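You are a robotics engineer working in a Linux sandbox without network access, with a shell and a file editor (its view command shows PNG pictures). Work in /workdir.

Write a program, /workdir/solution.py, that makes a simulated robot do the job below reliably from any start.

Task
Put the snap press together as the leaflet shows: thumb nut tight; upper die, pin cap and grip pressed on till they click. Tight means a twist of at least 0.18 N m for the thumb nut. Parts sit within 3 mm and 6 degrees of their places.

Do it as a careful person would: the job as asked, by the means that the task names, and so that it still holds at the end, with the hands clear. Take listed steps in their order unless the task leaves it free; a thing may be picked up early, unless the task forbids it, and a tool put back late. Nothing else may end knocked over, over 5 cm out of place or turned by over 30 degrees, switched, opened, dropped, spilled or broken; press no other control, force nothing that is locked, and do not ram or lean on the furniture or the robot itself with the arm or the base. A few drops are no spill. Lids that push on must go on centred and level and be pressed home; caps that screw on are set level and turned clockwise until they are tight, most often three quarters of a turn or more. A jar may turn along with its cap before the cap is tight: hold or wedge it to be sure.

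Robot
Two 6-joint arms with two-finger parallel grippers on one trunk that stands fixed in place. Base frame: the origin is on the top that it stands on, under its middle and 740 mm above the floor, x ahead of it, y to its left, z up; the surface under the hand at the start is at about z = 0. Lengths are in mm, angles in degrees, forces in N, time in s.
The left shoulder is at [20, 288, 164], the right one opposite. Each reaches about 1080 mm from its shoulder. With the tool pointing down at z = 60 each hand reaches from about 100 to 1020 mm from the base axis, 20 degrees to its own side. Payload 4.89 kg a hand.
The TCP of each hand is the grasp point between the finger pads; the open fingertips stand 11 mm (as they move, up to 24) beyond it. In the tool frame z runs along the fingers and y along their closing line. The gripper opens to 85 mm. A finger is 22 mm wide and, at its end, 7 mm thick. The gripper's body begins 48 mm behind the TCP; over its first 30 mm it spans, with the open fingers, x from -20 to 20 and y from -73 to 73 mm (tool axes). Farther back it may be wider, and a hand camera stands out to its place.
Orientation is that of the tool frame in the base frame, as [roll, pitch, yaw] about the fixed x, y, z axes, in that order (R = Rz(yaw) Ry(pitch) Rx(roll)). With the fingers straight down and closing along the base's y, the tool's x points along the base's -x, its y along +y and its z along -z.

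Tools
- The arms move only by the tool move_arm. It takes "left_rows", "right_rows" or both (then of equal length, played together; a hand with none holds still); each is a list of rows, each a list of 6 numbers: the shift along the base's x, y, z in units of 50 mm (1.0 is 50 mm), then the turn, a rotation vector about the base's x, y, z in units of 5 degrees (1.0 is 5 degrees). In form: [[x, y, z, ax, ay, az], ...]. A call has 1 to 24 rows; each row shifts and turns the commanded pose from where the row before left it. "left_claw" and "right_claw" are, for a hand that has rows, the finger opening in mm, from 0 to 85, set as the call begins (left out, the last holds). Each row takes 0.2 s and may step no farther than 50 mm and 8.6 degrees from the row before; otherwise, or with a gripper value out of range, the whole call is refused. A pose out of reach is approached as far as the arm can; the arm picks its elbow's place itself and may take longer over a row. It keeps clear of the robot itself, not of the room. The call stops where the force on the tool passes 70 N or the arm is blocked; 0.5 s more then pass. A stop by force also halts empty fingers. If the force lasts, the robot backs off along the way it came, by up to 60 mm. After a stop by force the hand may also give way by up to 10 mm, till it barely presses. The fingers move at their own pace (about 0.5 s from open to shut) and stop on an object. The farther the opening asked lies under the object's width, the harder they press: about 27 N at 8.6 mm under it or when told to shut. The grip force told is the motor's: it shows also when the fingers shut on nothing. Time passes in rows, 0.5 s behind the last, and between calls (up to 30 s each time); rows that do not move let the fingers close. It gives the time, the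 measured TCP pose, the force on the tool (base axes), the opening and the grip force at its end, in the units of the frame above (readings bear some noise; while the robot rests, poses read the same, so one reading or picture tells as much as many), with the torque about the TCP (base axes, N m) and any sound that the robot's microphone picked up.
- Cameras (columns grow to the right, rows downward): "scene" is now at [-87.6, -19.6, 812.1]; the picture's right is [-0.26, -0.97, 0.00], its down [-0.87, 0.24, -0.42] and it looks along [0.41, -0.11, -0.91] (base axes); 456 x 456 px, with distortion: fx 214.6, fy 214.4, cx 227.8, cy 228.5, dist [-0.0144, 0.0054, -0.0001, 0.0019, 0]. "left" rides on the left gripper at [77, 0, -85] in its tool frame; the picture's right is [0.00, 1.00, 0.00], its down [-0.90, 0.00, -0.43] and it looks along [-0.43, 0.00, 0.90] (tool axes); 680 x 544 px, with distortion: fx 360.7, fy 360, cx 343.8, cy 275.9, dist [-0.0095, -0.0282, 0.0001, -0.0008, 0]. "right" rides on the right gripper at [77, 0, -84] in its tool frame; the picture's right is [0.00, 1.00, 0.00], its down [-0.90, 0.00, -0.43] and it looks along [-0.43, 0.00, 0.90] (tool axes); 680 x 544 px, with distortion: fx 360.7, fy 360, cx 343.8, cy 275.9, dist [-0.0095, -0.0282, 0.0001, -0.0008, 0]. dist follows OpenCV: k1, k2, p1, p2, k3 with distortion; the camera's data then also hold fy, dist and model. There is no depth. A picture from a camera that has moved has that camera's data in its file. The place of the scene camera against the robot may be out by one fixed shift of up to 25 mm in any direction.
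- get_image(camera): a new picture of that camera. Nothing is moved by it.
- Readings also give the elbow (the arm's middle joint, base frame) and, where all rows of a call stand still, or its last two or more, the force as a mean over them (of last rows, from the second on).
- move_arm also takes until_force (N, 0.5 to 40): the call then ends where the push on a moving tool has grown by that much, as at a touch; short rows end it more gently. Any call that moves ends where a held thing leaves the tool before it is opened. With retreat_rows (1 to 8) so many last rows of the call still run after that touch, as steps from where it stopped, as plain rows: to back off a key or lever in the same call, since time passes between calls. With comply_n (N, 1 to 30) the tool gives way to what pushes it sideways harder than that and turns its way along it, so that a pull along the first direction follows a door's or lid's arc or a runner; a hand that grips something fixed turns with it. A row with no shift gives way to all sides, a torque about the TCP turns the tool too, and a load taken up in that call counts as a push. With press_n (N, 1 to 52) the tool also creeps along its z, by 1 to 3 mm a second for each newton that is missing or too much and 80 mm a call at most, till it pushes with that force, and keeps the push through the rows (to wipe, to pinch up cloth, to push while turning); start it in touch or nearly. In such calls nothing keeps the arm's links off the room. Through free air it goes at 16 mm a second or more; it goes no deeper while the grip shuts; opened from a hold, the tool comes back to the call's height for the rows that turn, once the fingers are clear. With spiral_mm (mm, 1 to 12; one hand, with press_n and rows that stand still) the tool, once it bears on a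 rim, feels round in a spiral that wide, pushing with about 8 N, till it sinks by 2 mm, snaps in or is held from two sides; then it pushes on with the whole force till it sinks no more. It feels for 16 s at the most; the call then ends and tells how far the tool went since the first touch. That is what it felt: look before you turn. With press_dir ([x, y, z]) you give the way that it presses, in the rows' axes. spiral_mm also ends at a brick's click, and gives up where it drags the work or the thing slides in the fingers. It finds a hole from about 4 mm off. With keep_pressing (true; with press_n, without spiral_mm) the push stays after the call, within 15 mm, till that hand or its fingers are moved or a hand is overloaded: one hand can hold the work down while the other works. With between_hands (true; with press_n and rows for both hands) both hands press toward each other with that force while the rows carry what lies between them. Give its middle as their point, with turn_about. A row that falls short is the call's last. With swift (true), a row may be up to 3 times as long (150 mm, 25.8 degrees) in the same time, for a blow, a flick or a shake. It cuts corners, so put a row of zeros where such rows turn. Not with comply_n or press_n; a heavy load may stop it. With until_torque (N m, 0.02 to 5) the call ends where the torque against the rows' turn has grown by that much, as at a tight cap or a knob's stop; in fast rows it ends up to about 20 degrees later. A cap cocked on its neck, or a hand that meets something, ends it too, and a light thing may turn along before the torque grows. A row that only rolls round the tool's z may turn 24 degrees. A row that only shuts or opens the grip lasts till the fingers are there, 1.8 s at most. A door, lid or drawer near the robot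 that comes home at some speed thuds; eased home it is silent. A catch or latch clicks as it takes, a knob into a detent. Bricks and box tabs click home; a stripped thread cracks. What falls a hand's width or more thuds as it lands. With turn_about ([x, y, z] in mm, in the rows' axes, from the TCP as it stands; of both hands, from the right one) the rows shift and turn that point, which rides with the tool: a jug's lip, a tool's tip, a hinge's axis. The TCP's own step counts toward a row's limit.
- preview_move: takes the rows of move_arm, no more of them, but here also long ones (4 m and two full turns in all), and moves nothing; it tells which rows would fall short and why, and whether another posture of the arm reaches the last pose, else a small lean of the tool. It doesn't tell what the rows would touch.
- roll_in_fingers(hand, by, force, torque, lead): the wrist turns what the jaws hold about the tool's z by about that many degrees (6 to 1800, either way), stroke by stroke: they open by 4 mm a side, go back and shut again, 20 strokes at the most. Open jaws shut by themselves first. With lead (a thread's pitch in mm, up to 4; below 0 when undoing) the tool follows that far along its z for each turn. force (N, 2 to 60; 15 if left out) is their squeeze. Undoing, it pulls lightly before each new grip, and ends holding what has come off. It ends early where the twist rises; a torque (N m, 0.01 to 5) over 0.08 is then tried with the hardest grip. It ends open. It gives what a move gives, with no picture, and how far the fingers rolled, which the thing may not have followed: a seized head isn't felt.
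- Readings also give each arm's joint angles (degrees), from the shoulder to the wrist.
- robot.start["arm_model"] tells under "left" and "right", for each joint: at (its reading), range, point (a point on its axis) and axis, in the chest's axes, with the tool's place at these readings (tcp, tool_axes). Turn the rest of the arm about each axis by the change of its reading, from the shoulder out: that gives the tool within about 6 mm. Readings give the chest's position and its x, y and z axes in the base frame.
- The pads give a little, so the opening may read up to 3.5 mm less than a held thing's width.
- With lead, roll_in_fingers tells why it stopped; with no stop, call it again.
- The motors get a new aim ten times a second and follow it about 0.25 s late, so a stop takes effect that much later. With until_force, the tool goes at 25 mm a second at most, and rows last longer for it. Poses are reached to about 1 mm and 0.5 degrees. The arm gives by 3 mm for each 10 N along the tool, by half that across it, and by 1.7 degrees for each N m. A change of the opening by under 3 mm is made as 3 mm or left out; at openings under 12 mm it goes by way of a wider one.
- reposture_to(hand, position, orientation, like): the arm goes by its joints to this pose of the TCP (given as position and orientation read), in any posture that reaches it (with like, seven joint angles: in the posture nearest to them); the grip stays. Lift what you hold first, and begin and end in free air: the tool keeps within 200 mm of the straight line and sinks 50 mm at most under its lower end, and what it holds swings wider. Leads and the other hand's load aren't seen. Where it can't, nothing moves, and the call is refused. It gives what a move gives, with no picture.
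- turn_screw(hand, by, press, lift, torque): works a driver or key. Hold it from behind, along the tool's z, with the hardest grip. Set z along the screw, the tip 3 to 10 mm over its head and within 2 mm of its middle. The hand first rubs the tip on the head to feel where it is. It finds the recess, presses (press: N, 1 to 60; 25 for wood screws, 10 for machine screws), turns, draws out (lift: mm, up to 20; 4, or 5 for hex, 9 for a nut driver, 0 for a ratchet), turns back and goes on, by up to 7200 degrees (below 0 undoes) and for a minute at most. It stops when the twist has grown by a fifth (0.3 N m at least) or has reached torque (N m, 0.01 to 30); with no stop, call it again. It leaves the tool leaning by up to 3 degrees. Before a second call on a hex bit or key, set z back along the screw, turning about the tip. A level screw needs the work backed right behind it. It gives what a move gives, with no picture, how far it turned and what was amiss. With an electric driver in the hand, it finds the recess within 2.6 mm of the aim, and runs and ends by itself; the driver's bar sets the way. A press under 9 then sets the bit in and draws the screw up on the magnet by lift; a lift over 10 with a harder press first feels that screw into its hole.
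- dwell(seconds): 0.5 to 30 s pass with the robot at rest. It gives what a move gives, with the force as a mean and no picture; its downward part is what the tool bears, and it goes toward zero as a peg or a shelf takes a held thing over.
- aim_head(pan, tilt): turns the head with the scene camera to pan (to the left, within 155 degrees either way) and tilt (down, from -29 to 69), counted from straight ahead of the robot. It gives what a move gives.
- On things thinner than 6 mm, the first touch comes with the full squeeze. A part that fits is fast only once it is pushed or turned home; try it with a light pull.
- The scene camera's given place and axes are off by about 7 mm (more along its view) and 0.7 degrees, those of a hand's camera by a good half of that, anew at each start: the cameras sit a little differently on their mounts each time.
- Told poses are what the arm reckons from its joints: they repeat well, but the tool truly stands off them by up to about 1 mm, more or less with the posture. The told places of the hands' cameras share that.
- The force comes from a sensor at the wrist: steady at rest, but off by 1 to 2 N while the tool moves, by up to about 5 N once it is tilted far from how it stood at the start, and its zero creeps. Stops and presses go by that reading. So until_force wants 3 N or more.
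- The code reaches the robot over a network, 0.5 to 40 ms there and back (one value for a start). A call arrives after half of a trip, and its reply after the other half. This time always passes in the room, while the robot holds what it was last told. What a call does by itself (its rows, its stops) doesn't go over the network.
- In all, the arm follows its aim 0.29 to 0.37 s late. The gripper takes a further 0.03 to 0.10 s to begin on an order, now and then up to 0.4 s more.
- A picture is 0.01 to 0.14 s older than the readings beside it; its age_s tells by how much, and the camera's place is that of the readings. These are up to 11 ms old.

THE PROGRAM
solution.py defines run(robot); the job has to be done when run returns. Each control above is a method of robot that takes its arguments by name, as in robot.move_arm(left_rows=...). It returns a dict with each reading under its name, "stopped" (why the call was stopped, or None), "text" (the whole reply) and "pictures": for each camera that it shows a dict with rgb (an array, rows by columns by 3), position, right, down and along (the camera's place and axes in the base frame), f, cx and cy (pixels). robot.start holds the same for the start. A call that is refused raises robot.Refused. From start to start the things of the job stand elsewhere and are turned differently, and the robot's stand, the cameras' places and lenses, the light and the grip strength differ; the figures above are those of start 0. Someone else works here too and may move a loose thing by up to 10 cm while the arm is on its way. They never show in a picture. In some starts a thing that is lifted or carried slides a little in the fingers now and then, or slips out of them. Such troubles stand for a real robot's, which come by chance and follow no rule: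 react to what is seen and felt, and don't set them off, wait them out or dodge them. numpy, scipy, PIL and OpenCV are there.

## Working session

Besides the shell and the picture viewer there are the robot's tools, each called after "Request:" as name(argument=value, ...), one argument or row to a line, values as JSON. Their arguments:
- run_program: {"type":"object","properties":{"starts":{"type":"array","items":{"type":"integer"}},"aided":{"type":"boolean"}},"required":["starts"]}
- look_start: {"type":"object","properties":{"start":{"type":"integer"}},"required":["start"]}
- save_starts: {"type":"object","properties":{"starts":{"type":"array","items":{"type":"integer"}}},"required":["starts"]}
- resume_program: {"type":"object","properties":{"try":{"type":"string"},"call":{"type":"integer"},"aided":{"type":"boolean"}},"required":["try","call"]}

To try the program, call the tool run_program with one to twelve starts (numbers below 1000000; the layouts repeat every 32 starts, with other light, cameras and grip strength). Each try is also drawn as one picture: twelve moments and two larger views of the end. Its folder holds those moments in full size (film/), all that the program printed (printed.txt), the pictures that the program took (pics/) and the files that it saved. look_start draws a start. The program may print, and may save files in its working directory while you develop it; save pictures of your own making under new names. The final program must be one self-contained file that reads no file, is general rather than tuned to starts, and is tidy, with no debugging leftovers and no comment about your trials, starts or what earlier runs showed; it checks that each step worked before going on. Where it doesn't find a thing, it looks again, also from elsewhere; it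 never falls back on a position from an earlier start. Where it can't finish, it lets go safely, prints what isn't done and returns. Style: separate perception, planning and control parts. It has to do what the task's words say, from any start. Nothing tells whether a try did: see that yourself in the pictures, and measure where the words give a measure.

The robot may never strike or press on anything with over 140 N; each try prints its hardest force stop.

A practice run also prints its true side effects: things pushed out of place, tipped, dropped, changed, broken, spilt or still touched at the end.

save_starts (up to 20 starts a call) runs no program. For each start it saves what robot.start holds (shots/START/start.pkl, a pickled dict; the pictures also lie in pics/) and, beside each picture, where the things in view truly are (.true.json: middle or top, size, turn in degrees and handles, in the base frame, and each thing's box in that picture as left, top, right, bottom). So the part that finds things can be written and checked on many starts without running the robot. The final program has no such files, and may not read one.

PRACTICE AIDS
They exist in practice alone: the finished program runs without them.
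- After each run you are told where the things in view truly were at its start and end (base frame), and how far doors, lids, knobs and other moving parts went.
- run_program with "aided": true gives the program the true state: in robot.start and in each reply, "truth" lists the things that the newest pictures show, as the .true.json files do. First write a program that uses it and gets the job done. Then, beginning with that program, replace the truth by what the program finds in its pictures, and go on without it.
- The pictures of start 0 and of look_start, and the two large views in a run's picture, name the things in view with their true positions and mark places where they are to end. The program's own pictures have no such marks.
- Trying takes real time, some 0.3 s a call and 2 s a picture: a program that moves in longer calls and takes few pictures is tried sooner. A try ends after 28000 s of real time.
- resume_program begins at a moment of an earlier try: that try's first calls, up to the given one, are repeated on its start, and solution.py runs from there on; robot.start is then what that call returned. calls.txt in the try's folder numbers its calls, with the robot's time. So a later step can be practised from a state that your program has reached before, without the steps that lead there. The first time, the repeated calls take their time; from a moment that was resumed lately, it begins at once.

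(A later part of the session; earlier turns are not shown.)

```bash
cd /workdir; cat dev/wrap.py; cat dev/s/full.py; cat dev/build.py; cat dev/sum.sh
```

```text
# ---------------------------------------------------------------- dev wrapper
import pickle, base64, zlib, time, traceback, re
from PIL import Image
np.set_printoptions(precision=2, suppress=True, linewidth=200)
def dsc(P): return f'h{math.degrees(math.atan2(P[1,2],P[0,2])):.0f} t{angle_between(P[:3,2],-UP):.0f} cam{"up" if P[2,0]>=0 else "dn"}'
def six(p): return np.r_[p[:3,3],rotation_vector(p)]
class Proxy:
    def __init__(s, robot, n=0):
        s._r=robot; s.n=n; s.start=robot.start; s.Refused=robot.Refused; s.verbose=False; s.truth={}; s.t=robot.start.get('t',0); s.shots=[]
        s.truth.update({t['name']:t for t in robot.start.get('truth') or []})
    def __getattr__(s, k):
        f=getattr(s._r,k)
        def call(**a):
            r=f(**a); s.n+=1; s.t=r.get('t',s.t); s.last=r
            s.truth.update({t['name']:t for t in r.get('truth') or []})
            known={'t','text','stopped','pictures','truth','chest position','chest axes','head pan, tilt'}
            extra={q:v for q,v in r.items() if q not in known and (not q.startswith(('left','right','stopped in')) or 'reach' in q)}
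            if k=='preview_move':
                if 'short' in r['text']: log('   PREVIEW',r['text'][:200])
                return r
            if k!='get_image' and (s.verbose or 'spiral_mm' in a or r['stopped'] or extra or 'click' in r['text'] or 'thud' in r['text']):
                o={q:v for q,v in a.items() if not q.endswith('rows')}
                msg=' '.join(f"{d[0]}:p{np.array(r[d+'_position'])} F{np.array(r[d+'_contact_force'])} T{np.array(r[d+'_wrist_torque'])} o{r[d+'_opening']} g{r[d+'_grip_force']}" for d in('left','right') if d+'_rows' in a or a.get('hand')==d)
                log(f'   [{k}] {o} {msg} stop={(r["stopped"] or '').replace('the force on the tool changed by as much as was asked; the commanded pose now lies on the row','ASKED').replace("'s line, as far along as the tool got",'')} {extra or ""}')
                if s.verbose==2: log(r['text'])
                elif 'spiral_mm' in a: log('   ',[l for l in r['text'].splitlines() if ':' not in l[:22] or 'spiral' in l or 'felt' in l])
            return r
        return call
PX=None; TILES=[]; SHOTS=[]
LOG=[]
def log(*a): LOG.append(f'#{PX.n} t{PX.t:.0f} '+' '.join(map(str,a)))
def tile(v,things,others=None,size=300,pad=14,label='',focus=None):
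    others=others or Solids(); P=[]
    for t in things: P.append(v.outline(t,Solids.union([others]+[o.solids for o in things if o is not t]))[1])
    uv=np.vstack(P); f=v.project(carry(focus.pose,np.vstack(focus.model.hulls))) if focus else uv
    if not len(f): return np.zeros((size,size,3),np.uint8)
    c=(f.min(0)+f.max(0))/2; S=size/((f.max(0)-f.min(0)).max()+2*pad)
    M=np.array([[S,0,size/2-S*c[0]],[0,S,size/2-S*c[1]]])
    im=cv2.warpAffine((255*np.clip(v.image,0,1)**.75).astype(np.uint8),M,(size,size),flags=cv2.INTER_CUBIC)
    for q in uv:
        x,y=np.round(M[:,:2]@q+M[:,2]).astype(int)
        if 0<x<size and 0<y<size: im[y-1:y+1,x-1:x+1]=(255,0,255)
    cv2.putText(im,label,(3,14),0,.45,(0,255,255)); return im
def flush_tiles():
    for k in range(0,len(TILES),24):
        ims=TILES[k:k+24]
        while len(ims)%6: ims.append(np.zeros_like(ims[0]))
        Image.fromarray(np.vstack([np.hstack(ims[i:i+6]) for i in range(0,len(ims),6)])).save(f'tiles{k//24}.jpg',quality=88)
    pickle.dump(SHOTS,open('shots.pkl','wb'))
TN={'press':'press frame','small board':'small parts board','leaflet':'press leaflet'}
def against(t):
    q=PX.truth.get(TN.get(t.name,t.name))
    s=f'{t.name} c{t.centre} ax{t.pose[:3,2]}'
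    return s+(f' err{t.centre-q["centre"]} tilt {q["tilt"]}' if q else '')
def state_of(job):
    s=job.shop
    return dict(things={n:t.pose for n,t in s.things.items()},clutter=s.clutter.rows.astype(np.float32),job={k:v for k,v in vars(job).items() if k not in('shop','shunned')},shunned=job.shunned.rows,
      shop={k:v for k,v in vars(s).items() if k not in('things','clutter','hands','ruled_out')},
      hands={d:dict(cam=h.camera.pose,cast=h.camera.cast,aim=h.aim,held=h.held,handle=h.load and PARTS[h.load.name].handles.index(h.handle),load=h.load and h.load.name) for d,h in s.hands.items()},n=PX.n)
ALL=lambda:{**MODELS,'press':PRESS,'press board':PRESS_BOARD,'small board':SMALL_BOARD,'lever board':LEVER_BOARD,'leaflet':LEAFLET}
def restore(job,st):
    s=job.shop; s.things={n:Thing(n,ALL()[n],p) for n,p in st['things'].items()}; s.clutter=Solids(st['clutter']); vars(job).update(st['job']); vars(s).update(st['shop'])
    for d,h in s.hands.items():
        q=st['hands'][d]; h.camera.pose=q['cam']; h.camera.cast=q['cast']; h.aim=q['aim']; h.held=q['held']; h.load=s.things.get(q['load'])
        if h.load: h.handle=PARTS[h.load.name].handles[q.get('handle') or 0]
    s.mounted=[n for n in s.mounted if n in PARTS]; job.shunned=Solids(st.get('shunned',()))
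    PX.n=CALL or st['n']
def mark(label=''):
    pickle.dump(state_of(JOB),open(f'state{PX.n}.pkl','wb')); log('== state',label)
def patch(cls,name,after=None,before=None):
    f=getattr(cls,name)
    def g(self,*a,**k):
        if before: before(self,*a,**k)
        t0=time.process_time(); r=f(self,*a,**k)
        if after: after(self,r,time.process_time()-t0,*a,**k)
        return r
    setattr(cls,name,g)
def _pic(h,r,dt): h._pic=r
patch(Hand,'picture',_pic)
def _look(s,v,dt,h):
    v.n=PX.n; v.side=h.side
    SHOTS.append(dict(n=PX.n,side=h.side,picture={k:x for k,x in h._pic.items() if k!='rgb'},hands={d:(q.pose,q.opening) for d,q in s.hands.items()},cam=h.camera.pose,cast=h.camera.cast,
        things={t.name:t.pose for t in s.known},truth=PX.last.get('truth'),load={d:q.load and q.load.name for d,q in s.hands.items()}))
patch(Workshop,'look',_look)
def show(views,things,label,focus=None,pad=14):
    for v in views: TILES.append(tile(v,things,solids_of(t for t in JOB.shop.known if t not in things),label=f'{v.n}{v.side[0]} {label}',focus=focus or things[0],pad=pad))
_search=search
def search(thing,views,*a,**k):
    t0=time.process_time(); R=_search(thing,views,*a,**k)
    if R: log(f'  search {R[0][0]:.2f} {against(R[0][1])} {time.process_time()-t0:.0f}s')
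    else: log('  search nothing',thing.name)
    return R
_plan=plan_move
def plan_move(thing,fr,place,spots,ob):
    t0=time.process_time(); r=_plan(thing,fr,place,spots,ob)
    if r is None: log(f'  plan none {time.process_time()-t0:.0f}s')
    else:
        side,h,g,goal=r; tip=carry(inverse(h.frame)@g,(0,0,24))
        log(f'  plan {side} w{h.width} to {"seat" if goal is place else goal.host.name+str(goal.pose[:3,3])} tip r{np.hypot(*tip[:2]):.1f} h{tip[2]:.1f} pick {dsc(thing.pose@g)} fringe {len(fr.rows)} {fr.clearance(placed(thing.pose@g,pad_balls(h.width+PICK_PLAY)),30):.0f} {time.process_time()-t0:.0f}s')
    return r
_cal=calibrate
def calibrate(press,views,known):
    m=_cal(press,views,known); log(f'  calib {m} {min(sharpness([q]) for q in sightings(press,views,known)):.2f}',against(press),*[six(c.pose) for c in dict.fromkeys(v.camera for v in views)]); return m
_fu=follow_up
def follow_up(thing,views,known):
    c=thing.centre; r=_fu(thing,views,known); m=sharpness(sightings(thing,views[-1:],known)); log(f'  follow {m:.2f} d{thing.centre-c}',against(thing)); show(views[-1:],[thing],f'follow {m:.2f}'); return r
def retry(f,*a):
    for k in range(3):
        try: return f(*a)
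        except Trouble as e: log('TROUBLE',e)
    raise Trouble('gave up')
def _loc(s,views,dt,name): show(views,[s.things[name]],name)
patch(Workshop,'locate',_loc)
def _tp(s,r,dt,views,hand): log('  press',[round(float(sharpness(sightings(s.press,[v],s.known))),2) for v in views],six(s.press.pose),(PX.truth.get('press frame') or {}).get('centre'))
patch(Workshop,'track_press',_tp)
def _g0(s,h,pl,views,otw): s._held=h.held
def _g(s,m,dt,h,pl,views,otw):
    host=pl.host
    m=sharpness(sightings(h.load,views,s.shop.known))
    d=h.held@shift(*h.load.model.centre); e=s._held@shift(*h.load.model.centre); del s._held
    log(f'  gauge {m:.2f} {dsc(h.pose)} views {len(views)} d{d[:3,3]-e[:3,3]} r{rotation_vector(d@inverse(e))} slack',*[six(v.pose)[:3] for v in views],against(h.load),'| host',six(inverse(s.shop.press.pose)@host.pose)[:3])
    show(views,list(dict.fromkeys([h.load,host,s.shop.press])),f'{h.load.name} {m:.2f}',pad=40)
patch(Assembly,'gauge',_g,_g0)
patch(Assembly,'pick',lambda s,r,dt,h,t,*a:(log(f'  picked {t.name} opening {h.opening} cpu {dt:.0f}s'),mark('picked '+t.name)))
patch(Assembly,'slide',lambda s,r,dt,h,pl,*a,**k:log(f'  slide left {r:.2f} F{h.force} off',np.r_[(h.pose@h.held-pl.pose)[:3,3],rotation_vector(h.pose@h.held@inverse(pl.pose))]))
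_inspect=Assembly.inspect
def _in(s,name,pose):
    views=[]; old=Workshop.look
    def look(w,h): views.append(old(w,h)); return views[-1]
    Workshop.look=look
    try: _inspect(s,name,pose)
    finally:
        Workshop.look=old; t=s.shop.things[name]; m=[round(float(sharpness(sightings(t,[v],s.shop.known))),2) for v in views]
        log(f'  inspect {m} off {t.centre-t.at(pose).centre}',against(t)); show(views,[t],f'insp',pad=25)
Assembly.inspect=_in
def attempt(action,*a):
    try: action(*a)
    except Trouble as e:
        log('TROUBLE',*[x for x in a[:1] if isinstance(x,str)],':',e,'@',[x.name for x in traceback.extract_tb(e.__traceback__) if x.name not in('g','attempt')],*[f'{d[0]}:{h.pose[:3,3]} {dsc(h.pose)} o{h.opening} F{h.force}' for d,h in JOB.shop.hands.items()]); mark('trouble'); FAILS.append(e)
        if len(FAILS)>=MAXFAIL: raise
        return False
    except Exception as e: log('BUG',*a[:1],traceback.format_exc()[-900:]); mark('bug'); raise
    if action.__name__=='step':
        log('DONE',a[0]); mark(a[0]+' done')
        if a[0]==LAST: raise Trouble('enough')
    return True
FAILS=[]; MAXFAIL=14; LAST=None
def _st(s,r,dt,h,poses,tw):
    if r[0]<999 or tw>.3:
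        h.robot.get_image(camera=h.side); q=PX.truth.get('thumb nut') or {}; log(f'  stroke {tw} reached {r[0]} aside {r[1]} nut',q.get('yaw'),q.get('centre'))
patch(Assembly,'stroke',_st)
_slid=follow_slip
def follow_slip(thing,pinch,seen):
    t0=time.process_time(); p=thing.pose; _slid(thing,pinch,seen); dt=time.process_time()-t0
    log(f'  slid search {dt:.0f}s',six(inverse(pinch)@thing.pose@inverse(p)@pinch),'early' if seen[0][2] is not seen[-1][2] else '',[len(edge_grades([q])) for q in seen],f'{sharpness(seen):.2f}')
_wo=Workshop.way_out
def _way_out(s,h):
    r=_wo(s,h)
    if r is None: log('  NO WAY OUT',h.side,h.pose[:3,3],dsc(h.pose),f'gap {s.space(h).hand_gap(h.pose):.1f}')
    return r
Workshop.way_out=_way_out
def verdict():
    P=PX.truth.get('press frame')
    if not P: return
    want={'edge guide':(-5,5,41),'thumb nut':(-70,5,42.3),'lower die':(0,-35,43.7),'guide bushing':(0,-35,120.6),'return spring':(0,-35,147),'ram':(0,-35,125),'upper die':(0,-35,78),'press lever':(0,-39.5,192),'pivot pin':(-2,30.5,180),'pin cap':(23,30.5,180),'lever grip':(0,-114,199)}
    F=shift(*P['centre'][:2],0)@turn(0,0,P['yaw']+90)
    log('VERDICT press',P['centre'],P['yaw'],{n[-5:]:round(float(np.linalg.norm(carry(F,w)-PX.truth[n]['centre'])),1) for n,w in want.items() if n in PX.truth})
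def run(robot):
    global PX,JOB
    PX=Proxy(robot); JOB=Assembly(Workshop(PX))
    if STATE: restore(JOB,pickle.loads(zlib.decompress(base64.b64decode(STATE))))
    try: script(JOB,JOB.shop)
    except Exception as e: log(traceback.format_exc()[-900:]); print(repr(e))
    finally: log('end'); flush_tiles(); open('log.txt','w').write('\n'.join(LOG)+'\n')
def script(job,shop):
    if 'press' not in shop.things: shop.survey(); mark('survey')
    else: job.recover()
    try: job.assemble(); job.stand_clear()
    finally: log('MOUNTED',len(shop.mounted)); job.shop.hands['left'].robot.get_image(camera='scene'); verdict()
"""build.py final | build.py SCRIPT [statefile]"""
import sys,glob,base64,zlib,re
src=''.join(open(f).read() for f in sorted(glob.glob('/workdir/src/[a-z]_*.py')))
if sys.argv[1]!='final':
    st=base64.b64encode(zlib.compress(open(sys.argv[2],'rb').read(),9)).decode() if len(sys.argv)>2 else ''
    src+=open('/workdir/dev/wrap.py').read()+'\n'+open(sys.argv[1]).read()+f'\nSTATE={st!r}\nCALL={sys.argv[3] if len(sys.argv)>3 else None}\n'
compile(src,'solution.py','exec'); open('/workdir/solution.py','w').write(src); print(len(src.splitlines()),'lines')
#!/bin/bash
# sum.sh RUN [starts...] : troubles and verdicts of runs
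n=$(printf %03d $((10#$1))); shift
if [ $# -gt 0 ]; then L=$(for s in "$@"; do echo /workdir/runs/${n}_start$s; done); else L=$(ls -d /workdir/runs/${n}_*); fi
for d in $L; do echo "== $(basename $d) grip $(grep -o ' g[0-9.]* ' $d/log.txt | sort | uniq -c | sort -rn | head -1 | awk '{print $2}')"
grep -E "TROUBLE|BUG|VERDICT|MOUNTED|Error|Refused|heard': '[^s]|slid search|spiral_mm" $d/log.txt | sed -E "s/\{'press_n.*spiral_mm': 3\}/SPIRAL/" | cut -c1-${W:-220}; done
```

```bash
cd /workdir; rm -rf /tmp/src_bak12; cp -r src /tmp/src_bak12; python3 dev/build.py dev/s/full.py; df -h /workdir /tmp | cat; du -sh runs; free -m
```

```text
2919 lines
Filesystem      Size  Used Avail Use% Mounted on
/dev/vda        252G  5.5G   76G   7% /
/dev/vda        252G  5.5G   76G   7% /
3.8G	runs
               total        used        free      shared  buff/cache   available
Mem:            3984         399        3122          13         706        3584
Swap:              0           0           0
```

Request:
run_program(
  starts=[251,250,274,260,281,256,259,267,286,287],
  aided=true,
)

```text
start 251: the program ran to its end; ended at 1400 s after 973 calls; force stops 0; side effects: none; picture: runs/049_start251/film.png
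truly, at the start (base frame, mm): lower die middle [383.0, 177.0, 31.0], turned 85.0 degrees; edge guide middle [340.0, -300.0, 29.0], turned 0.0 degrees; guide bushing middle [348.0, 302.0, 27.0], turned 90.0 degrees; return spring middle [448.0, 215.0, 10.0], turned 92.0 degrees; ram middle [391.0, 267.0, 53.0], turned 85.0 degrees; press lever middle [415.0, -280.0, 40.0], turned -90.0 degrees; pivot pin middle [260.0, -225.0, 34.0], turned 90.0 degrees; thumb nut middle [242.0, 253.0, 16.0], turned 122.0 degrees; pin cap middle [281.0, -326.0, 15.0], turned -41.0 degrees; lever grip middle [305.0, -417.0, 17.0], turned -175.0 degrees; press leaflet middle [577.0, -221.0, 133.0], turned -90.0 degrees; small neck band middle [500.0, 297.0, 2.0], its own corners [[465.0, 218.0, 1.0], [531.0, 217.0, 1.0], [534.0, 218.0, 2.0], [468.0, 218.0, 3.0]], 56% lying open; press frame middle [330.0, -20.0, 98.0], turned -90.0 degrees; lever board middle [340.0, -295.0, 15.0], turned -90.0 degrees; small parts board middle [327.0, 227.0, 15.0], turned -95.0 degrees; grey cardigan middle [295.0, 509.0, 28.0], its own corners (two of the hem, then the upper outer ends) [[303.0, 583.0, 3.0], [365.0, 430.0, 3.0], [294.0, 454.0, 5.0], [238.0, 511.0, 2.0]], the middle of its top edge [353.0, 536.0, 2.0], 16% lying open
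truly, at the end (base frame, mm): lower die middle [329.0, -56.0, 44.0], turned 21.0 degrees; edge guide middle [324.0, -15.0, 41.0], turned -90.0 degrees; guide bushing middle [329.0, -56.0, 121.0], turned 34.0 degrees; return spring middle [328.0, -56.0, 147.0], turned -143.0 degrees; ram middle [329.0, -56.0, 125.0], turned 51.0 degrees; press lever middle [330.0, -61.0, 192.0], turned -90.0 degrees; pivot pin middle [327.0, 9.0, 180.0], turned 90.0 degrees; thumb nut middle [259.0, -16.0, 42.0], turned 24.0 degrees; pin cap middle [352.0, 9.0, 180.0], turned 90.0 degrees; lever grip middle [330.0, -137.0, 199.0], turned 95.0 degrees; press leaflet middle [577.0, -221.0, 133.0], turned -90.0 degrees; small neck band middle [500.0, 297.0, 2.0], its own corners [[465.0, 218.0, 1.0], [531.0, 217.0, 1.0], [534.0, 218.0, 2.0], [468.0, 218.0, 3.0]], 56% lying open; orange shorts middle [275.0, -545.0, 42.0], its own corners (two of the hem, then the upper outer ends) [[227.0, -517.0, 1.0], [261.0, -601.0, 1.0], [313.0, -569.0, 4.0], [312.0, -520.0, 1.0]], the middle of its top edge [349.0, -525.0, 2.0], 19% lying open; grey cardigan middle [295.0, 509.0, 28.0], its own corners (two of the hem, then the upper outer ends) [[303.0, 583.0, 3.0], [365.0, 430.0, 3.0], [294.0, 454.0, 5.0], [238.0, 511.0, 2.0]], the middle of its top edge [353.0, 536.0, 2.0], 16% lying open

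start 250: the program ran to its end; ended at 668 s after 319 calls; force stops 0; side effects: none; picture: runs/049_start250/film.png
truly, at the start (base frame, mm): lower die middle [384.0, 233.0, 31.0], turned 89.0 degrees; edge guide middle [340.0, -250.0, 29.0], turned 0.0 degrees; guide bushing middle [306.0, 269.0, 27.0], turned -92.0 degrees; return spring middle [309.0, 201.0, 21.0], turned -86.0 degrees; ram middle [386.0, 323.0, 53.0], turned 89.0 degrees; press lever middle [415.0, -230.0, 40.0], turned -90.0 degrees; pivot pin middle [260.0, -175.0, 34.0], turned 90.0 degrees; thumb nut middle [222.0, 399.0, 8.0], turned 18.0 degrees; upper die middle [264.0, 235.0, 16.0], turned 89.0 degrees; pin cap middle [390.0, -352.0, 15.0], turned 114.0 degrees; press leaflet middle [573.0, -224.0, 133.0], turned -88.0 degrees; small neck band middle [500.0, 347.0, 2.0], its own corners [[465.0, 268.0, 1.0], [531.0, 267.0, 1.0], [534.0, 268.0, 2.0], [468.0, 268.0, 3.0]], 56% lying open; grey cardigan middle [295.0, 559.0, 28.0], its own corners (two of the hem, then the upper outer ends) [[303.0, 633.0, 3.0], [365.0, 480.0, 3.0], [294.0, 504.0, 5.0], [238.0, 561.0, 2.0]], the middle of its top edge [353.0, 586.0, 2.0], 16% lying open; press frame middle [330.0, 30.0, 98.0], turned -90.0 degrees; small parts board middle [325.0, 279.0, 15.0], turned -91.0 degrees; lever board middle [340.0, -245.0, 15.0], turned -90.0 degrees
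truly, at the end (base frame, mm): lower die middle [384.0, 233.0, 31.0], turned 89.0 degrees; edge guide middle [405.0, -364.0, 17.0], turned -149.0 degrees; guide bushing middle [306.0, 269.0, 27.0], turned -92.0 degrees; return spring middle [309.0, 201.0, 21.0], turned -86.0 degrees; ram middle [386.0, 323.0, 53.0], turned 89.0 degrees; press lever middle [415.0, -230.0, 40.0], turned -90.0 degrees; pivot pin middle [260.0, -175.0, 34.0], turned 90.0 degrees; thumb nut middle [222.0, 399.0, 8.0], turned 18.0 degrees; upper die middle [264.0, 235.0, 16.0], turned 89.0 degrees; pin cap middle [389.0, -355.0, 15.0], turned 113.0 degrees; lever grip middle [274.0, -385.0, 15.0], turned 178.0 degrees; press leaflet middle [573.0, -224.0, 133.0], turned -88.0 degrees; small neck band middle [500.0, 347.0, 2.0], its own corners [[465.0, 268.0, 1.0], [531.0, 267.0, 1.0], [534.0, 268.0, 2.0], [468.0, 268.0, 3.0]], 56% lying open; orange shorts middle [275.0, -495.0, 42.0], its own corners (two of the hem, then the upper outer ends) [[227.0, -467.0, 1.0], [261.0, -551.0, 1.0], [313.0, -519.0, 4.0], [312.0, -470.0, 1.0]], the middle of its top edge [349.0, -475.0, 2.0], 19% lying open; grey cardigan middle [295.0, 559.0, 28.0], its own corners (two of the hem, then the upper outer ends) [[303.0, 633.0, 3.0], [365.0, 480.0, 3.0], [294.0, 504.0, 5.0], [238.0, 561.0, 2.0]], the middle of its top edge [353.0, 586.0, 2.0], 16% lying open

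start 274: the program ran to its end; ended at 1230 s after 828 calls; force stops 0; side effects: none; picture: runs/049_start274/film.png
truly, at the start (base frame, mm): lower die middle [390.0, 230.0, 31.0], turned 90.0 degrees; edge guide middle [339.0, -375.0, 15.0], turned 100.0 degrees; guide bushing middle [309.0, 313.0, 27.0], turned 13.0 degrees; return spring middle [303.0, 239.0, 21.0], turned -77.0 degrees; ram middle [390.0, 320.0, 53.0], turned 90.0 degrees; press lever middle [415.0, -230.0, 40.0], turned -90.0 degrees; pivot pin middle [260.0, -175.0, 34.0], turned 90.0 degrees; thumb nut middle [216.0, 344.0, 8.0], turned 127.0 degrees; upper die middle [270.0, 230.0, 16.0], turned 90.0 degrees; pin cap middle [333.0, -234.0, 15.0], turned 49.0 degrees; lever grip middle [299.0, -290.0, 20.0], turned 34.0 degrees; press leaflet middle [569.0, -208.0, 133.0], turned -90.0 degrees; press frame middle [330.0, 30.0, 98.0], turned -90.0 degrees; small neck band middle [500.0, 347.0, 2.0], its own corners [[465.0, 268.0, 1.0], [531.0, 267.0, 1.0], [534.0, 268.0, 2.0], [468.0, 268.0, 3.0]], 56% lying open; small parts board middle [330.0, 275.0, 15.0], turned -90.0 degrees; lever board middle [340.0, -245.0, 15.0], turned -90.0 degrees
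truly, at the end (base frame, mm): lower die middle [329.0, -5.0, 44.0], turned 50.0 degrees; edge guide middle [323.0, 35.0, 41.0], turned -90.0 degrees; guide bushing middle [329.0, -5.0, 121.0], turned -39.0 degrees; return spring middle [329.0, -5.0, 147.0], turned -110.0 degrees; ram middle [329.0, -4.0, 125.0], turned 28.0 degrees; press lever middle [328.0, -11.0, 192.0], turned -90.0 degrees; pivot pin middle [327.0, 60.0, 180.0], turned 90.0 degrees; thumb nut middle [258.0, 35.0, 42.0], turned -16.0 degrees; pin cap middle [352.0, 60.0, 180.0], turned -90.0 degrees; lever grip middle [328.0, -86.0, 199.0], turned 128.0 degrees; press leaflet middle [569.0, -208.0, 133.0], turned -90.0 degrees; small neck band middle [500.0, 347.0, 2.0], its own corners [[465.0, 268.0, 1.0], [531.0, 267.0, 1.0], [534.0, 268.0, 2.0], [468.0, 268.0, 3.0]], 56% lying open; orange shorts middle [275.0, -495.0, 42.0], its own corners (two of the hem, then the upper outer ends) [[227.0, -467.0, 1.0], [261.0, -551.0, 1.0], [313.0, -519.0, 4.0], [312.0, -470.0, 1.0]], the middle of its top edge [349.0, -475.0, 2.0], 19% lying open; grey cardigan middle [295.0, 559.0, 28.0], its own corners (two of the hem, then the upper outer ends) [[303.0, 633.0, 3.0], [365.0, 480.0, 3.0], [294.0, 504.0, 5.0], [238.0, 561.0, 2.0]], the middle of its top edge [353.0, 586.0, 2.0], 16% lying open

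start 260: the program ran to its end; ended at 1296 s after 885 calls; force stops 0; side effects: none; picture: runs/049_start260/film.png
truly, at the start (base frame, mm): lower die middle [390.0, 230.0, 31.0], turned 90.0 degrees; edge guide middle [334.0, -309.0, 26.0], turned -9.0 degrees; guide bushing middle [285.0, 393.0, 19.0], turned -128.0 degrees; return spring middle [254.0, 174.0, 13.0], turned 107.0 degrees; ram middle [390.0, 320.0, 53.0], turned 90.0 degrees; press lever middle [415.0, -230.0, 40.0], turned -90.0 degrees; pivot pin middle [260.0, -175.0, 34.0], turned 90.0 degrees; lever grip middle [259.0, -368.0, 16.0], turned -152.0 degrees; press leaflet middle [595.0, -226.0, 133.0], turned -95.0 degrees; small neck band middle [500.0, 347.0, 2.0], its own corners [[465.0, 268.0, 1.0], [531.0, 267.0, 1.0], [534.0, 268.0, 2.0], [468.0, 268.0, 3.0]], 56% lying open; press frame middle [330.0, 30.0, 98.0], turned -90.0 degrees; grey cardigan middle [295.0, 559.0, 28.0], its own corners (two of the hem, then the upper outer ends) [[303.0, 633.0, 3.0], [365.0, 480.0, 3.0], [294.0, 504.0, 5.0], [238.0, 561.0, 2.0]], the middle of its top edge [353.0, 586.0, 2.0], 16% lying open; small parts board middle [330.0, 275.0, 15.0], turned -90.0 degrees
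truly, at the end (base frame, mm): lower die middle [329.0, -5.0, 44.0], turned 51.0 degrees; edge guide middle [324.0, 34.0, 41.0], turned -90.0 degrees; guide bushing middle [329.0, -6.0, 121.0], turned 179.0 degrees; return spring middle [329.0, -6.0, 147.0], turned 159.0 degrees; press lever middle [330.0, -9.0, 192.0], turned -89.0 degrees; pivot pin middle [328.0, 61.0, 180.0], turned 90.0 degrees; thumb nut middle [259.0, 35.0, 42.0], turned -33.0 degrees; pin cap middle [353.0, 61.0, 180.0], turned -90.0 degrees; lever grip middle [331.0, -84.0, 199.0], turned 59.0 degrees; press leaflet middle [595.0, -226.0, 133.0], turned -95.0 degrees; small neck band middle [500.0, 347.0, 2.0], its own corners [[465.0, 268.0, 1.0], [531.0, 267.0, 1.0], [534.0, 268.0, 2.0], [468.0, 268.0, 3.0]], 56% lying open; orange shorts middle [275.0, -495.0, 42.0], its own corners (two of the hem, then the upper outer ends) [[227.0, -467.0, 1.0], [261.0, -551.0, 1.0], [313.0, -519.0, 4.0], [312.0, -470.0, 1.0]], the middle of its top edge [349.0, -475.0, 2.0], 19% lying open; grey cardigan middle [295.0, 559.0, 28.0], its own corners (two of the hem, then the upper outer ends) [[303.0, 633.0, 3.0], [365.0, 480.0, 3.0], [294.0, 504.0, 5.0], [238.0, 561.0, 2.0]], the middle of its top edge [353.0, 586.0, 2.0], 16% lying open

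start 281: the program ran to its end; ended at 602 s after 448 calls; force stops 0; side effects: none; picture: runs/049_start281/film.png
truly, at the start (base frame, mm): lower die middle [390.0, 230.0, 31.0], turned 90.0 degrees; edge guide middle [340.0, -250.0, 29.0], turned 0.0 degrees; guide bushing middle [227.0, 382.0, 19.0], turned 92.0 degrees; return spring middle [345.0, 174.0, 13.0], turned 175.0 degrees; ram middle [390.0, 320.0, 53.0], turned 90.0 degrees; press lever middle [415.0, -230.0, 40.0], turned -90.0 degrees; pivot pin middle [260.0, -175.0, 34.0], turned 90.0 degrees; thumb nut middle [328.0, 400.0, 8.0], turned 121.0 degrees; upper die middle [270.0, 230.0, 16.0], turned 90.0 degrees; pin cap middle [351.0, -369.0, 7.0], turned 83.0 degrees; lever grip middle [275.0, -348.0, 19.0], turned 141.0 degrees; press leaflet middle [585.0, -246.0, 133.0], turned -89.0 degrees; press frame middle [330.0, 30.0, 98.0], turned -90.0 degrees; lever board middle [340.0, -245.0, 15.0], turned -90.0 degrees; small neck band middle [500.0, 347.0, 2.0], its own corners [[465.0, 268.0, 1.0], [531.0, 267.0, 1.0], [534.0, 268.0, 2.0], [468.0, 268.0, 3.0]], 56% lying open; top parts board middle [640.0, 460.0, 769.0], turned -90.0 degrees
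truly, at the end (base frame, mm): lower die middle [390.0, 230.0, 31.0], turned 90.0 degrees; edge guide middle [325.0, 35.0, 41.0], turned -90.0 degrees; guide bushing middle [227.0, 382.0, 19.0], turned 92.0 degrees; return spring middle [345.0, 174.0, 13.0], turned 175.0 degrees; ram middle [390.0, 320.0, 53.0], turned 90.0 degrees; press lever middle [415.0, -230.0, 40.0], turned -90.0 degrees; pivot pin middle [260.0, -175.0, 34.0], turned 90.0 degrees; thumb nut middle [260.0, 35.0, 48.0], turned 0.0 degrees; upper die middle [270.0, 230.0, 16.0], turned 90.0 degrees; pin cap middle [351.0, -369.0, 7.0], turned 83.0 degrees; lever grip middle [275.0, -348.0, 19.0], turned 141.0 degrees; press leaflet middle [585.0, -246.0, 133.0], turned -89.0 degrees; reel board middle [440.0, 460.0, 776.0], turned -90.0 degrees; top parts board middle [640.0, 460.0, 769.0], turned -90.0 degrees; cotton reel middle [405.0, 460.0, 791.0], turned 90.0 degrees; cotton reel middle [405.0, 394.0, 791.0], turned 90.0 degrees

start 256: the program ran to its end; ended at 2202 s after 1486 calls; force stops 0; side effects: none; picture: runs/049_start256/film.png
truly, at the start (base frame, mm): lower die middle [405.0, 77.0, 31.0], turned 91.0 degrees; edge guide middle [302.0, -357.0, 26.0], turned 177.0 degrees; guide bushing middle [331.0, 201.0, 27.0], turned -11.0 degrees; return spring middle [429.0, 17.0, 10.0], turned 0.0 degrees; ram middle [404.0, 167.0, 53.0], turned 91.0 degrees; press lever middle [410.0, -383.0, 40.0], turned -90.0 degrees; pivot pin middle [255.0, -328.0, 34.0], turned 90.0 degrees; thumb nut middle [216.0, 120.0, 8.0], turned 79.0 degrees; press leaflet middle [571.0, -357.0, 133.0], turned -91.0 degrees; small neck band middle [500.0, 198.0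, 2.0], its own corners [[465.0, 118.0, 1.0], [531.0, 118.0, 1.0], [534.0, 119.0, 2.0], [468.0, 118.0, 3.0]], 56% lying open; small parts board middle [345.0, 121.0, 15.0], turned -89.0 degrees; lever board middle [335.0, -398.0, 15.0], turned -90.0 degrees
truly, at the end (base frame, mm): lower die middle [331.0, -153.0, 44.0], turned 42.0 degrees; edge guide middle [326.0, -113.0, 41.0], turned -89.0 degrees; guide bushing middle [331.0, -153.0, 121.0], turned -42.0 degrees; return spring middle [331.0, -152.0, 147.0], turned -108.0 degrees; ram middle [331.0, -153.0, 125.0], turned 21.0 degrees; press lever middle [331.0, -157.0, 192.0], turned -89.0 degrees; pivot pin middle [328.0, -88.0, 180.0], turned 90.0 degrees; thumb nut middle [260.0, -114.0, 42.0], turned -124.0 degrees; upper die middle [331.0, -152.0, 78.0], turned 56.0 degrees; pin cap middle [353.0, -87.0, 181.0], turned -86.0 degrees; lever grip middle [333.0, -233.0, 199.0], turned 10.0 degrees; press leaflet middle [571.0, -357.0, 133.0], turned -91.0 degrees; small neck band middle [500.0, 198.0, 2.0], its own corners [[465.0, 118.0, 1.0], [531.0, 118.0, 1.0], [534.0, 119.0, 2.0], [468.0, 118.0, 3.0]], 56% lying open; grey cardigan middle [295.0, 409.0, 28.0], its own corners (two of the hem, then the upper outer ends) [[303.0, 483.0, 3.0], [365.0, 330.0, 3.0], [294.0, 354.0, 5.0], [238.0, 411.0, 2.0]], the middle of its top edge [352.0, 436.0, 2.0], 16% lying open; orange shorts middle [275.0, -644.0, 41.0], its own corners (two of the hem, then the upper outer ends) [[227.0, -617.0, 1.0], [262.0, -701.0, 1.0], [313.0, -669.0, 4.0], [312.0, -619.0, 1.0]], the middle of its top edge [350.0, -625.0, 3.0], 19% lying open

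start 259: the program ran to its end; ended at 1603 s after 1122 calls; force stops 0; side effects: none; picture: runs/049_start259/film.png
truly, at the start (base frame, mm): lower die middle [390.0, 230.0, 31.0], turned 90.0 degrees; edge guide middle [369.0, -247.0, 24.0], turned 176.0 degrees; guide bushing middle [219.0, 359.0, 19.0], turned -100.0 degrees; return spring middle [345.0, 197.0, 21.0], turned -155.0 degrees; ram middle [390.0, 320.0, 53.0], turned 90.0 degrees; press lever middle [407.0, -247.0, 40.0], turned -94.0 degrees; pivot pin middle [257.0, -181.0, 34.0], turned 86.0 degrees; thumb nut middle [333.0, 262.0, 16.0], turned 122.0 degrees; upper die middle [270.0, 230.0, 16.0], turned 90.0 degrees; pin cap middle [270.0, -243.0, 15.0], turned 42.0 degrees; lever grip middle [373.0, -367.0, 19.0], turned 46.0 degrees; press frame middle [330.0, 30.0, 98.0], turned -90.0 degrees; small neck band middle [500.0, 347.0, 2.0], its own corners [[465.0, 268.0, 1.0], [531.0, 267.0, 1.0], [534.0, 268.0, 2.0], [468.0, 268.0, 3.0]], 56% lying open; press leaflet middle [569.0, -216.0, 133.0], turned -89.0 degrees; reel board middle [440.0, 460.0, 776.0], turned -90.0 degrees; stand foot middle [460.0, -20.0, 781.0], turned -90.0 degrees
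truly, at the end (base frame, mm): lower die middle [327.0, -4.0, 44.0], turned 47.0 degrees; edge guide middle [323.0, 36.0, 41.0], turned -91.0 degrees; guide bushing middle [327.0, -4.0, 121.0], turned -86.0 degrees; return spring middle [327.0, -4.0, 147.0], turned -176.0 degrees; ram middle [328.0, -3.0, 125.0], turned 89.0 degrees; press lever middle [327.0, -7.0, 192.0], turned -91.0 degrees; pivot pin middle [327.0, 62.0, 180.0], turned 89.0 degrees; thumb nut middle [258.0, 37.0, 42.0], turned -67.0 degrees; upper die middle [328.0, -3.0, 78.0], turned 61.0 degrees; pin cap middle [352.0, 62.0, 180.0], turned -91.0 degrees; lever grip middle [326.0, -83.0, 199.0], turned 99.0 degrees; reel board middle [440.0, 460.0, 776.0], turned -90.0 degrees; press leaflet middle [569.0, -216.0, 133.0], turned -89.0 degrees; small neck band middle [500.0, 347.0, 2.0], its own corners [[465.0, 268.0, 1.0], [531.0, 267.0, 1.0], [534.0, 268.0, 2.0], [468.0, 268.0, 3.0]], 56% lying open; orange shorts middle [275.0, -495.0, 42.0], its own corners (two of the hem, then the upper outer ends) [[227.0, -467.0, 1.0], [261.0, -551.0, 1.0], [313.0, -519.0, 4.0], [312.0, -470.0, 1.0]], the middle of its top edge [349.0, -475.0, 2.0], 19% lying open; grey cardigan middle [295.0, 559.0, 28.0], its own corners (two of the hem, then the upper outer ends) [[303.0, 633.0, 3.0], [365.0, 480.0, 3.0], [294.0, 504.0, 5.0], [238.0, 561.0, 2.0]], the middle of its top edge [353.0, 586.0, 2.0], 16% lying open

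start 267: the program ran to its end; ended at 1426 s after 980 calls; force stops 0; side effects: none; picture: runs/049_start267/film.png
truly, at the start (base frame, mm): lower die middle [390.0, 130.0, 31.0], turned 90.0 degrees; edge guide middle [379.0, -366.0, 25.0], turned -1.0 degrees; guide bushing middle [259.0, 280.0, 19.0], turned -45.0 degrees; return spring middle [420.0, 67.0, 13.0], turned -24.0 degrees; ram middle [390.0, 220.0, 53.0], turned 90.0 degrees; press lever middle [419.0, -337.0, 40.0], turned -90.0 degrees; pivot pin middle [264.0, -283.0, 34.0], turned 90.0 degrees; thumb nut middle [239.0, 171.0, 16.0], turned -54.0 degrees; pin cap middle [264.0, -382.0, 15.0], turned 159.0 degrees; lever grip middle [309.0, -324.0, 20.0], turned 3.0 degrees; press leaflet middle [571.0, -267.0, 133.0], turned -90.0 degrees; press frame middle [330.0, -70.0, 98.0], turned -90.0 degrees; small neck band middle [500.0, 247.0, 2.0], its own corners [[465.0, 168.0, 1.0], [531.0, 167.0, 1.0], [534.0, 168.0, 2.0], [468.0, 168.0, 3.0]], 56% lying open; lever board middle [344.0, -353.0, 15.0], turned -90.0 degrees; small parts board middle [330.0, 175.0, 15.0], turned -90.0 degrees
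truly, at the end (base frame, mm): lower die middle [329.0, -105.0, 44.0], turned 40.0 degrees; edge guide middle [324.0, -66.0, 41.0], turned -89.0 degrees; guide bushing middle [329.0, -106.0, 121.0], turned -89.0 degrees; return spring middle [329.0, -107.0, 147.0], turned -16.0 degrees; ram middle [329.0, -106.0, 125.0], turned 49.0 degrees; press lever middle [330.0, -109.0, 192.0], turned -90.0 degrees; pivot pin middle [327.0, -40.0, 180.0], turned 90.0 degrees; thumb nut middle [259.0, -66.0, 42.0], turned -90.0 degrees; upper die middle [329.0, -106.0, 78.0], turned 42.0 degrees; pin cap middle [352.0, -40.0, 180.0], turned -90.0 degrees; lever grip middle [331.0, -185.0, 199.0], turned 81.0 degrees; press leaflet middle [571.0, -267.0, 133.0], turned -90.0 degrees; small neck band middle [500.0, 247.0, 2.0], its own corners [[465.0, 168.0, 1.0], [531.0, 167.0, 1.0], [534.0, 168.0, 2.0], [468.0, 168.0, 3.0]], 56% lying open; orange shorts middle [275.0, -595.0, 42.0], its own corners (two of the hem, then the upper outer ends) [[227.0, -567.0, 1.0], [261.0, -651.0, 1.0], [313.0, -619.0, 4.0], [312.0, -570.0, 1.0]], the middle of its top edge [349.0, -575.0, 2.0], 19% lying open; grey cardigan middle [295.0, 459.0, 28.0], its own corners (two of the hem, then the upper outer ends) [[303.0, 533.0, 3.0], [365.0, 380.0, 3.0], [294.0, 404.0, 5.0], [238.0, 461.0, 2.0]], the middle of its top edge [353.0, 486.0, 2.0], 16% lying open

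start 286: the program ran to its end; ended at 1292 s after 866 calls; force stops 0; side effects: none; picture: runs/049_start286/film.png
truly, at the start (base frame, mm): lower die middle [395.0, 232.0, 31.0], turned 95.0 degrees; edge guide middle [363.0, -316.0, 26.0], turned -17.0 degrees; guide bushing middle [295.0, 292.0, 27.0], turned -24.0 degrees; return spring middle [427.0, 262.0, 21.0], turned 105.0 degrees; ram middle [388.0, 321.0, 53.0], turned 95.0 degrees; press lever middle [426.0, -238.0, 40.0], turned -92.0 degrees; pivot pin middle [273.0, -177.0, 34.0], turned 88.0 degrees; thumb nut middle [249.0, 348.0, 16.0], turned -14.0 degrees; upper die middle [276.0, 221.0, 16.0], turned 95.0 degrees; pin cap middle [284.0, -286.0, 15.0], turned -7.0 degrees; lever grip middle [254.0, -346.0, 19.0], turned -165.0 degrees; press leaflet middle [579.0, -247.0, 133.0], turned -90.0 degrees; small neck band middle [500.0, 348.0, 2.0], its own corners [[465.0, 268.0, 1.0], [531.0, 268.0, 1.0], [534.0, 269.0, 2.0], [468.0, 268.0, 3.0]], 56% lying open; press frame middle [330.0, 30.0, 98.0], turned -90.0 degrees; lever board middle [351.0, -250.0, 15.0], turned -92.0 degrees; small parts board middle [332.0, 271.0, 15.0], turned -85.0 degrees
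truly, at the end (base frame, mm): lower die middle [329.0, -5.0, 44.0], turned 60.0 degrees; edge guide middle [325.0, 35.0, 41.0], turned -90.0 degrees; guide bushing middle [329.0, -5.0, 121.0], turned -64.0 degrees; return spring middle [329.0, -5.0, 147.0], turned 56.0 degrees; press lever middle [330.0, -8.0, 192.0], turned -90.0 degrees; pivot pin middle [328.0, 61.0, 180.0], turned 90.0 degrees; thumb nut middle [259.0, 35.0, 42.0], turned -154.0 degrees; pin cap middle [352.0, 61.0, 180.0], turned 90.0 degrees; lever grip middle [331.0, -84.0, 199.0], turned 126.0 degrees; press leaflet middle [579.0, -247.0, 133.0], turned -90.0 degrees; reel board middle [440.0, 460.0, 776.0], turned -90.0 degrees; cotton reel middle [405.0, 460.0, 791.0], turned 90.0 degrees; cotton reel middle [405.0, 394.0, 791.0], turned 90.0 degrees; small neck band middle [500.0, 348.0, 2.0], its own corners [[465.0, 268.0, 1.0], [531.0, 268.0, 1.0], [534.0, 269.0, 2.0], [468.0, 268.0, 3.0]], 56% lying open; orange shorts middle [275.0, -495.0, 42.0], its own corners (two of the hem, then the upper outer ends) [[227.0, -467.0, 1.0], [262.0, -551.0, 1.0], [313.0, -519.0, 4.0], [312.0, -469.0, 1.0]], the middle of its top edge [349.0, -475.0, 2.0], 19% lying open; grey cardigan middle [295.0, 559.0, 28.0], its own corners (two of the hem, then the upper outer ends) [[303.0, 633.0, 3.0], [365.0, 480.0, 3.0], [294.0, 504.0, 5.0], [238.0, 561.0, 2.0]], the middle of its top edge [352.0, 586.0, 2.0], 16% lying open

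start 287: the program ran to its end; ended at 1285 s after 832 calls; force stops 0; side effects: none; picture: runs/049_start287/film.png
truly, at the start (base frame, mm): lower die middle [397.0, 220.0, 31.0], turned 87.0 degrees; edge guide middle [363.0, -324.0, 24.0], turned -4.0 degrees; guide bushing middle [260.0, 330.0, 27.0], turned 59.0 degrees; return spring middle [381.0, 368.0, 13.0], turned 98.0 degrees; ram middle [402.0, 310.0, 53.0], turned 87.0 degrees; press lever middle [415.0, -230.0, 40.0], turned -90.0 degrees; pivot pin middle [260.0, -175.0, 34.0], turned 90.0 degrees; thumb nut middle [283.0, 398.0, 8.0], turned -30.0 degrees; pin cap middle [253.0, -258.0, 15.0], turned -12.0 degrees; lever grip middle [290.0, -336.0, 20.0], turned 87.0 degrees; press leaflet middle [596.0, -223.0, 133.0], turned -92.0 degrees; small neck band middle [500.0, 347.0, 2.0], its own corners [[465.0, 268.0, 1.0], [531.0, 267.0, 1.0], [534.0, 268.0, 2.0], [468.0, 268.0, 3.0]], 56% lying open; press frame middle [330.0, 30.0, 98.0], turned -90.0 degrees; lever board middle [340.0, -245.0, 15.0], turned -90.0 degrees; small parts board middle [340.0, 268.0, 15.0], turned -93.0 degrees
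truly, at the end (base frame, mm): lower die middle [328.0, -5.0, 44.0], turned 47.0 degrees; edge guide middle [323.0, 35.0, 41.0], turned -90.0 degrees; guide bushing middle [328.0, -5.0, 121.0], turned 30.0 degrees; return spring middle [328.0, -5.0, 147.0], turned -22.0 degrees; ram middle [328.0, -5.0, 125.0], turned 43.0 degrees; press lever middle [329.0, -8.0, 192.0], turned -90.0 degrees; pivot pin middle [327.0, 61.0, 180.0], turned 90.0 degrees; thumb nut middle [259.0, 36.0, 42.0], turned 176.0 degrees; pin cap middle [352.0, 61.0, 180.0], turned 93.0 degrees; lever grip middle [328.0, -84.0, 199.0], turned 112.0 degrees; press leaflet middle [596.0, -223.0, 133.0], turned -92.0 degrees; small neck band middle [500.0, 347.0, 2.0], its own corners [[465.0, 268.0, 1.0], [531.0, 267.0, 1.0], [534.0, 268.0, 2.0], [468.0, 268.0, 3.0]], 56% lying open; orange shorts middle [275.0, -495.0, 42.0], its own corners (two of the hem, then the upper outer ends) [[227.0, -467.0, 1.0], [261.0, -551.0, 1.0], [313.0, -519.0, 4.0], [312.0, -470.0, 1.0]], the middle of its top edge [349.0, -475.0, 2.0], 19% lying open; grey cardigan middle [295.0, 559.0, 28.0], its own corners (two of the hem, then the upper outer ends) [[303.0, 633.0, 3.0], [365.0, 480.0, 3.0], [294.0, 504.0, 5.0], [238.0, 561.0, 2.0]], the middle of its top edge [353.0, 586.0, 2.0], 16% lying open
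```

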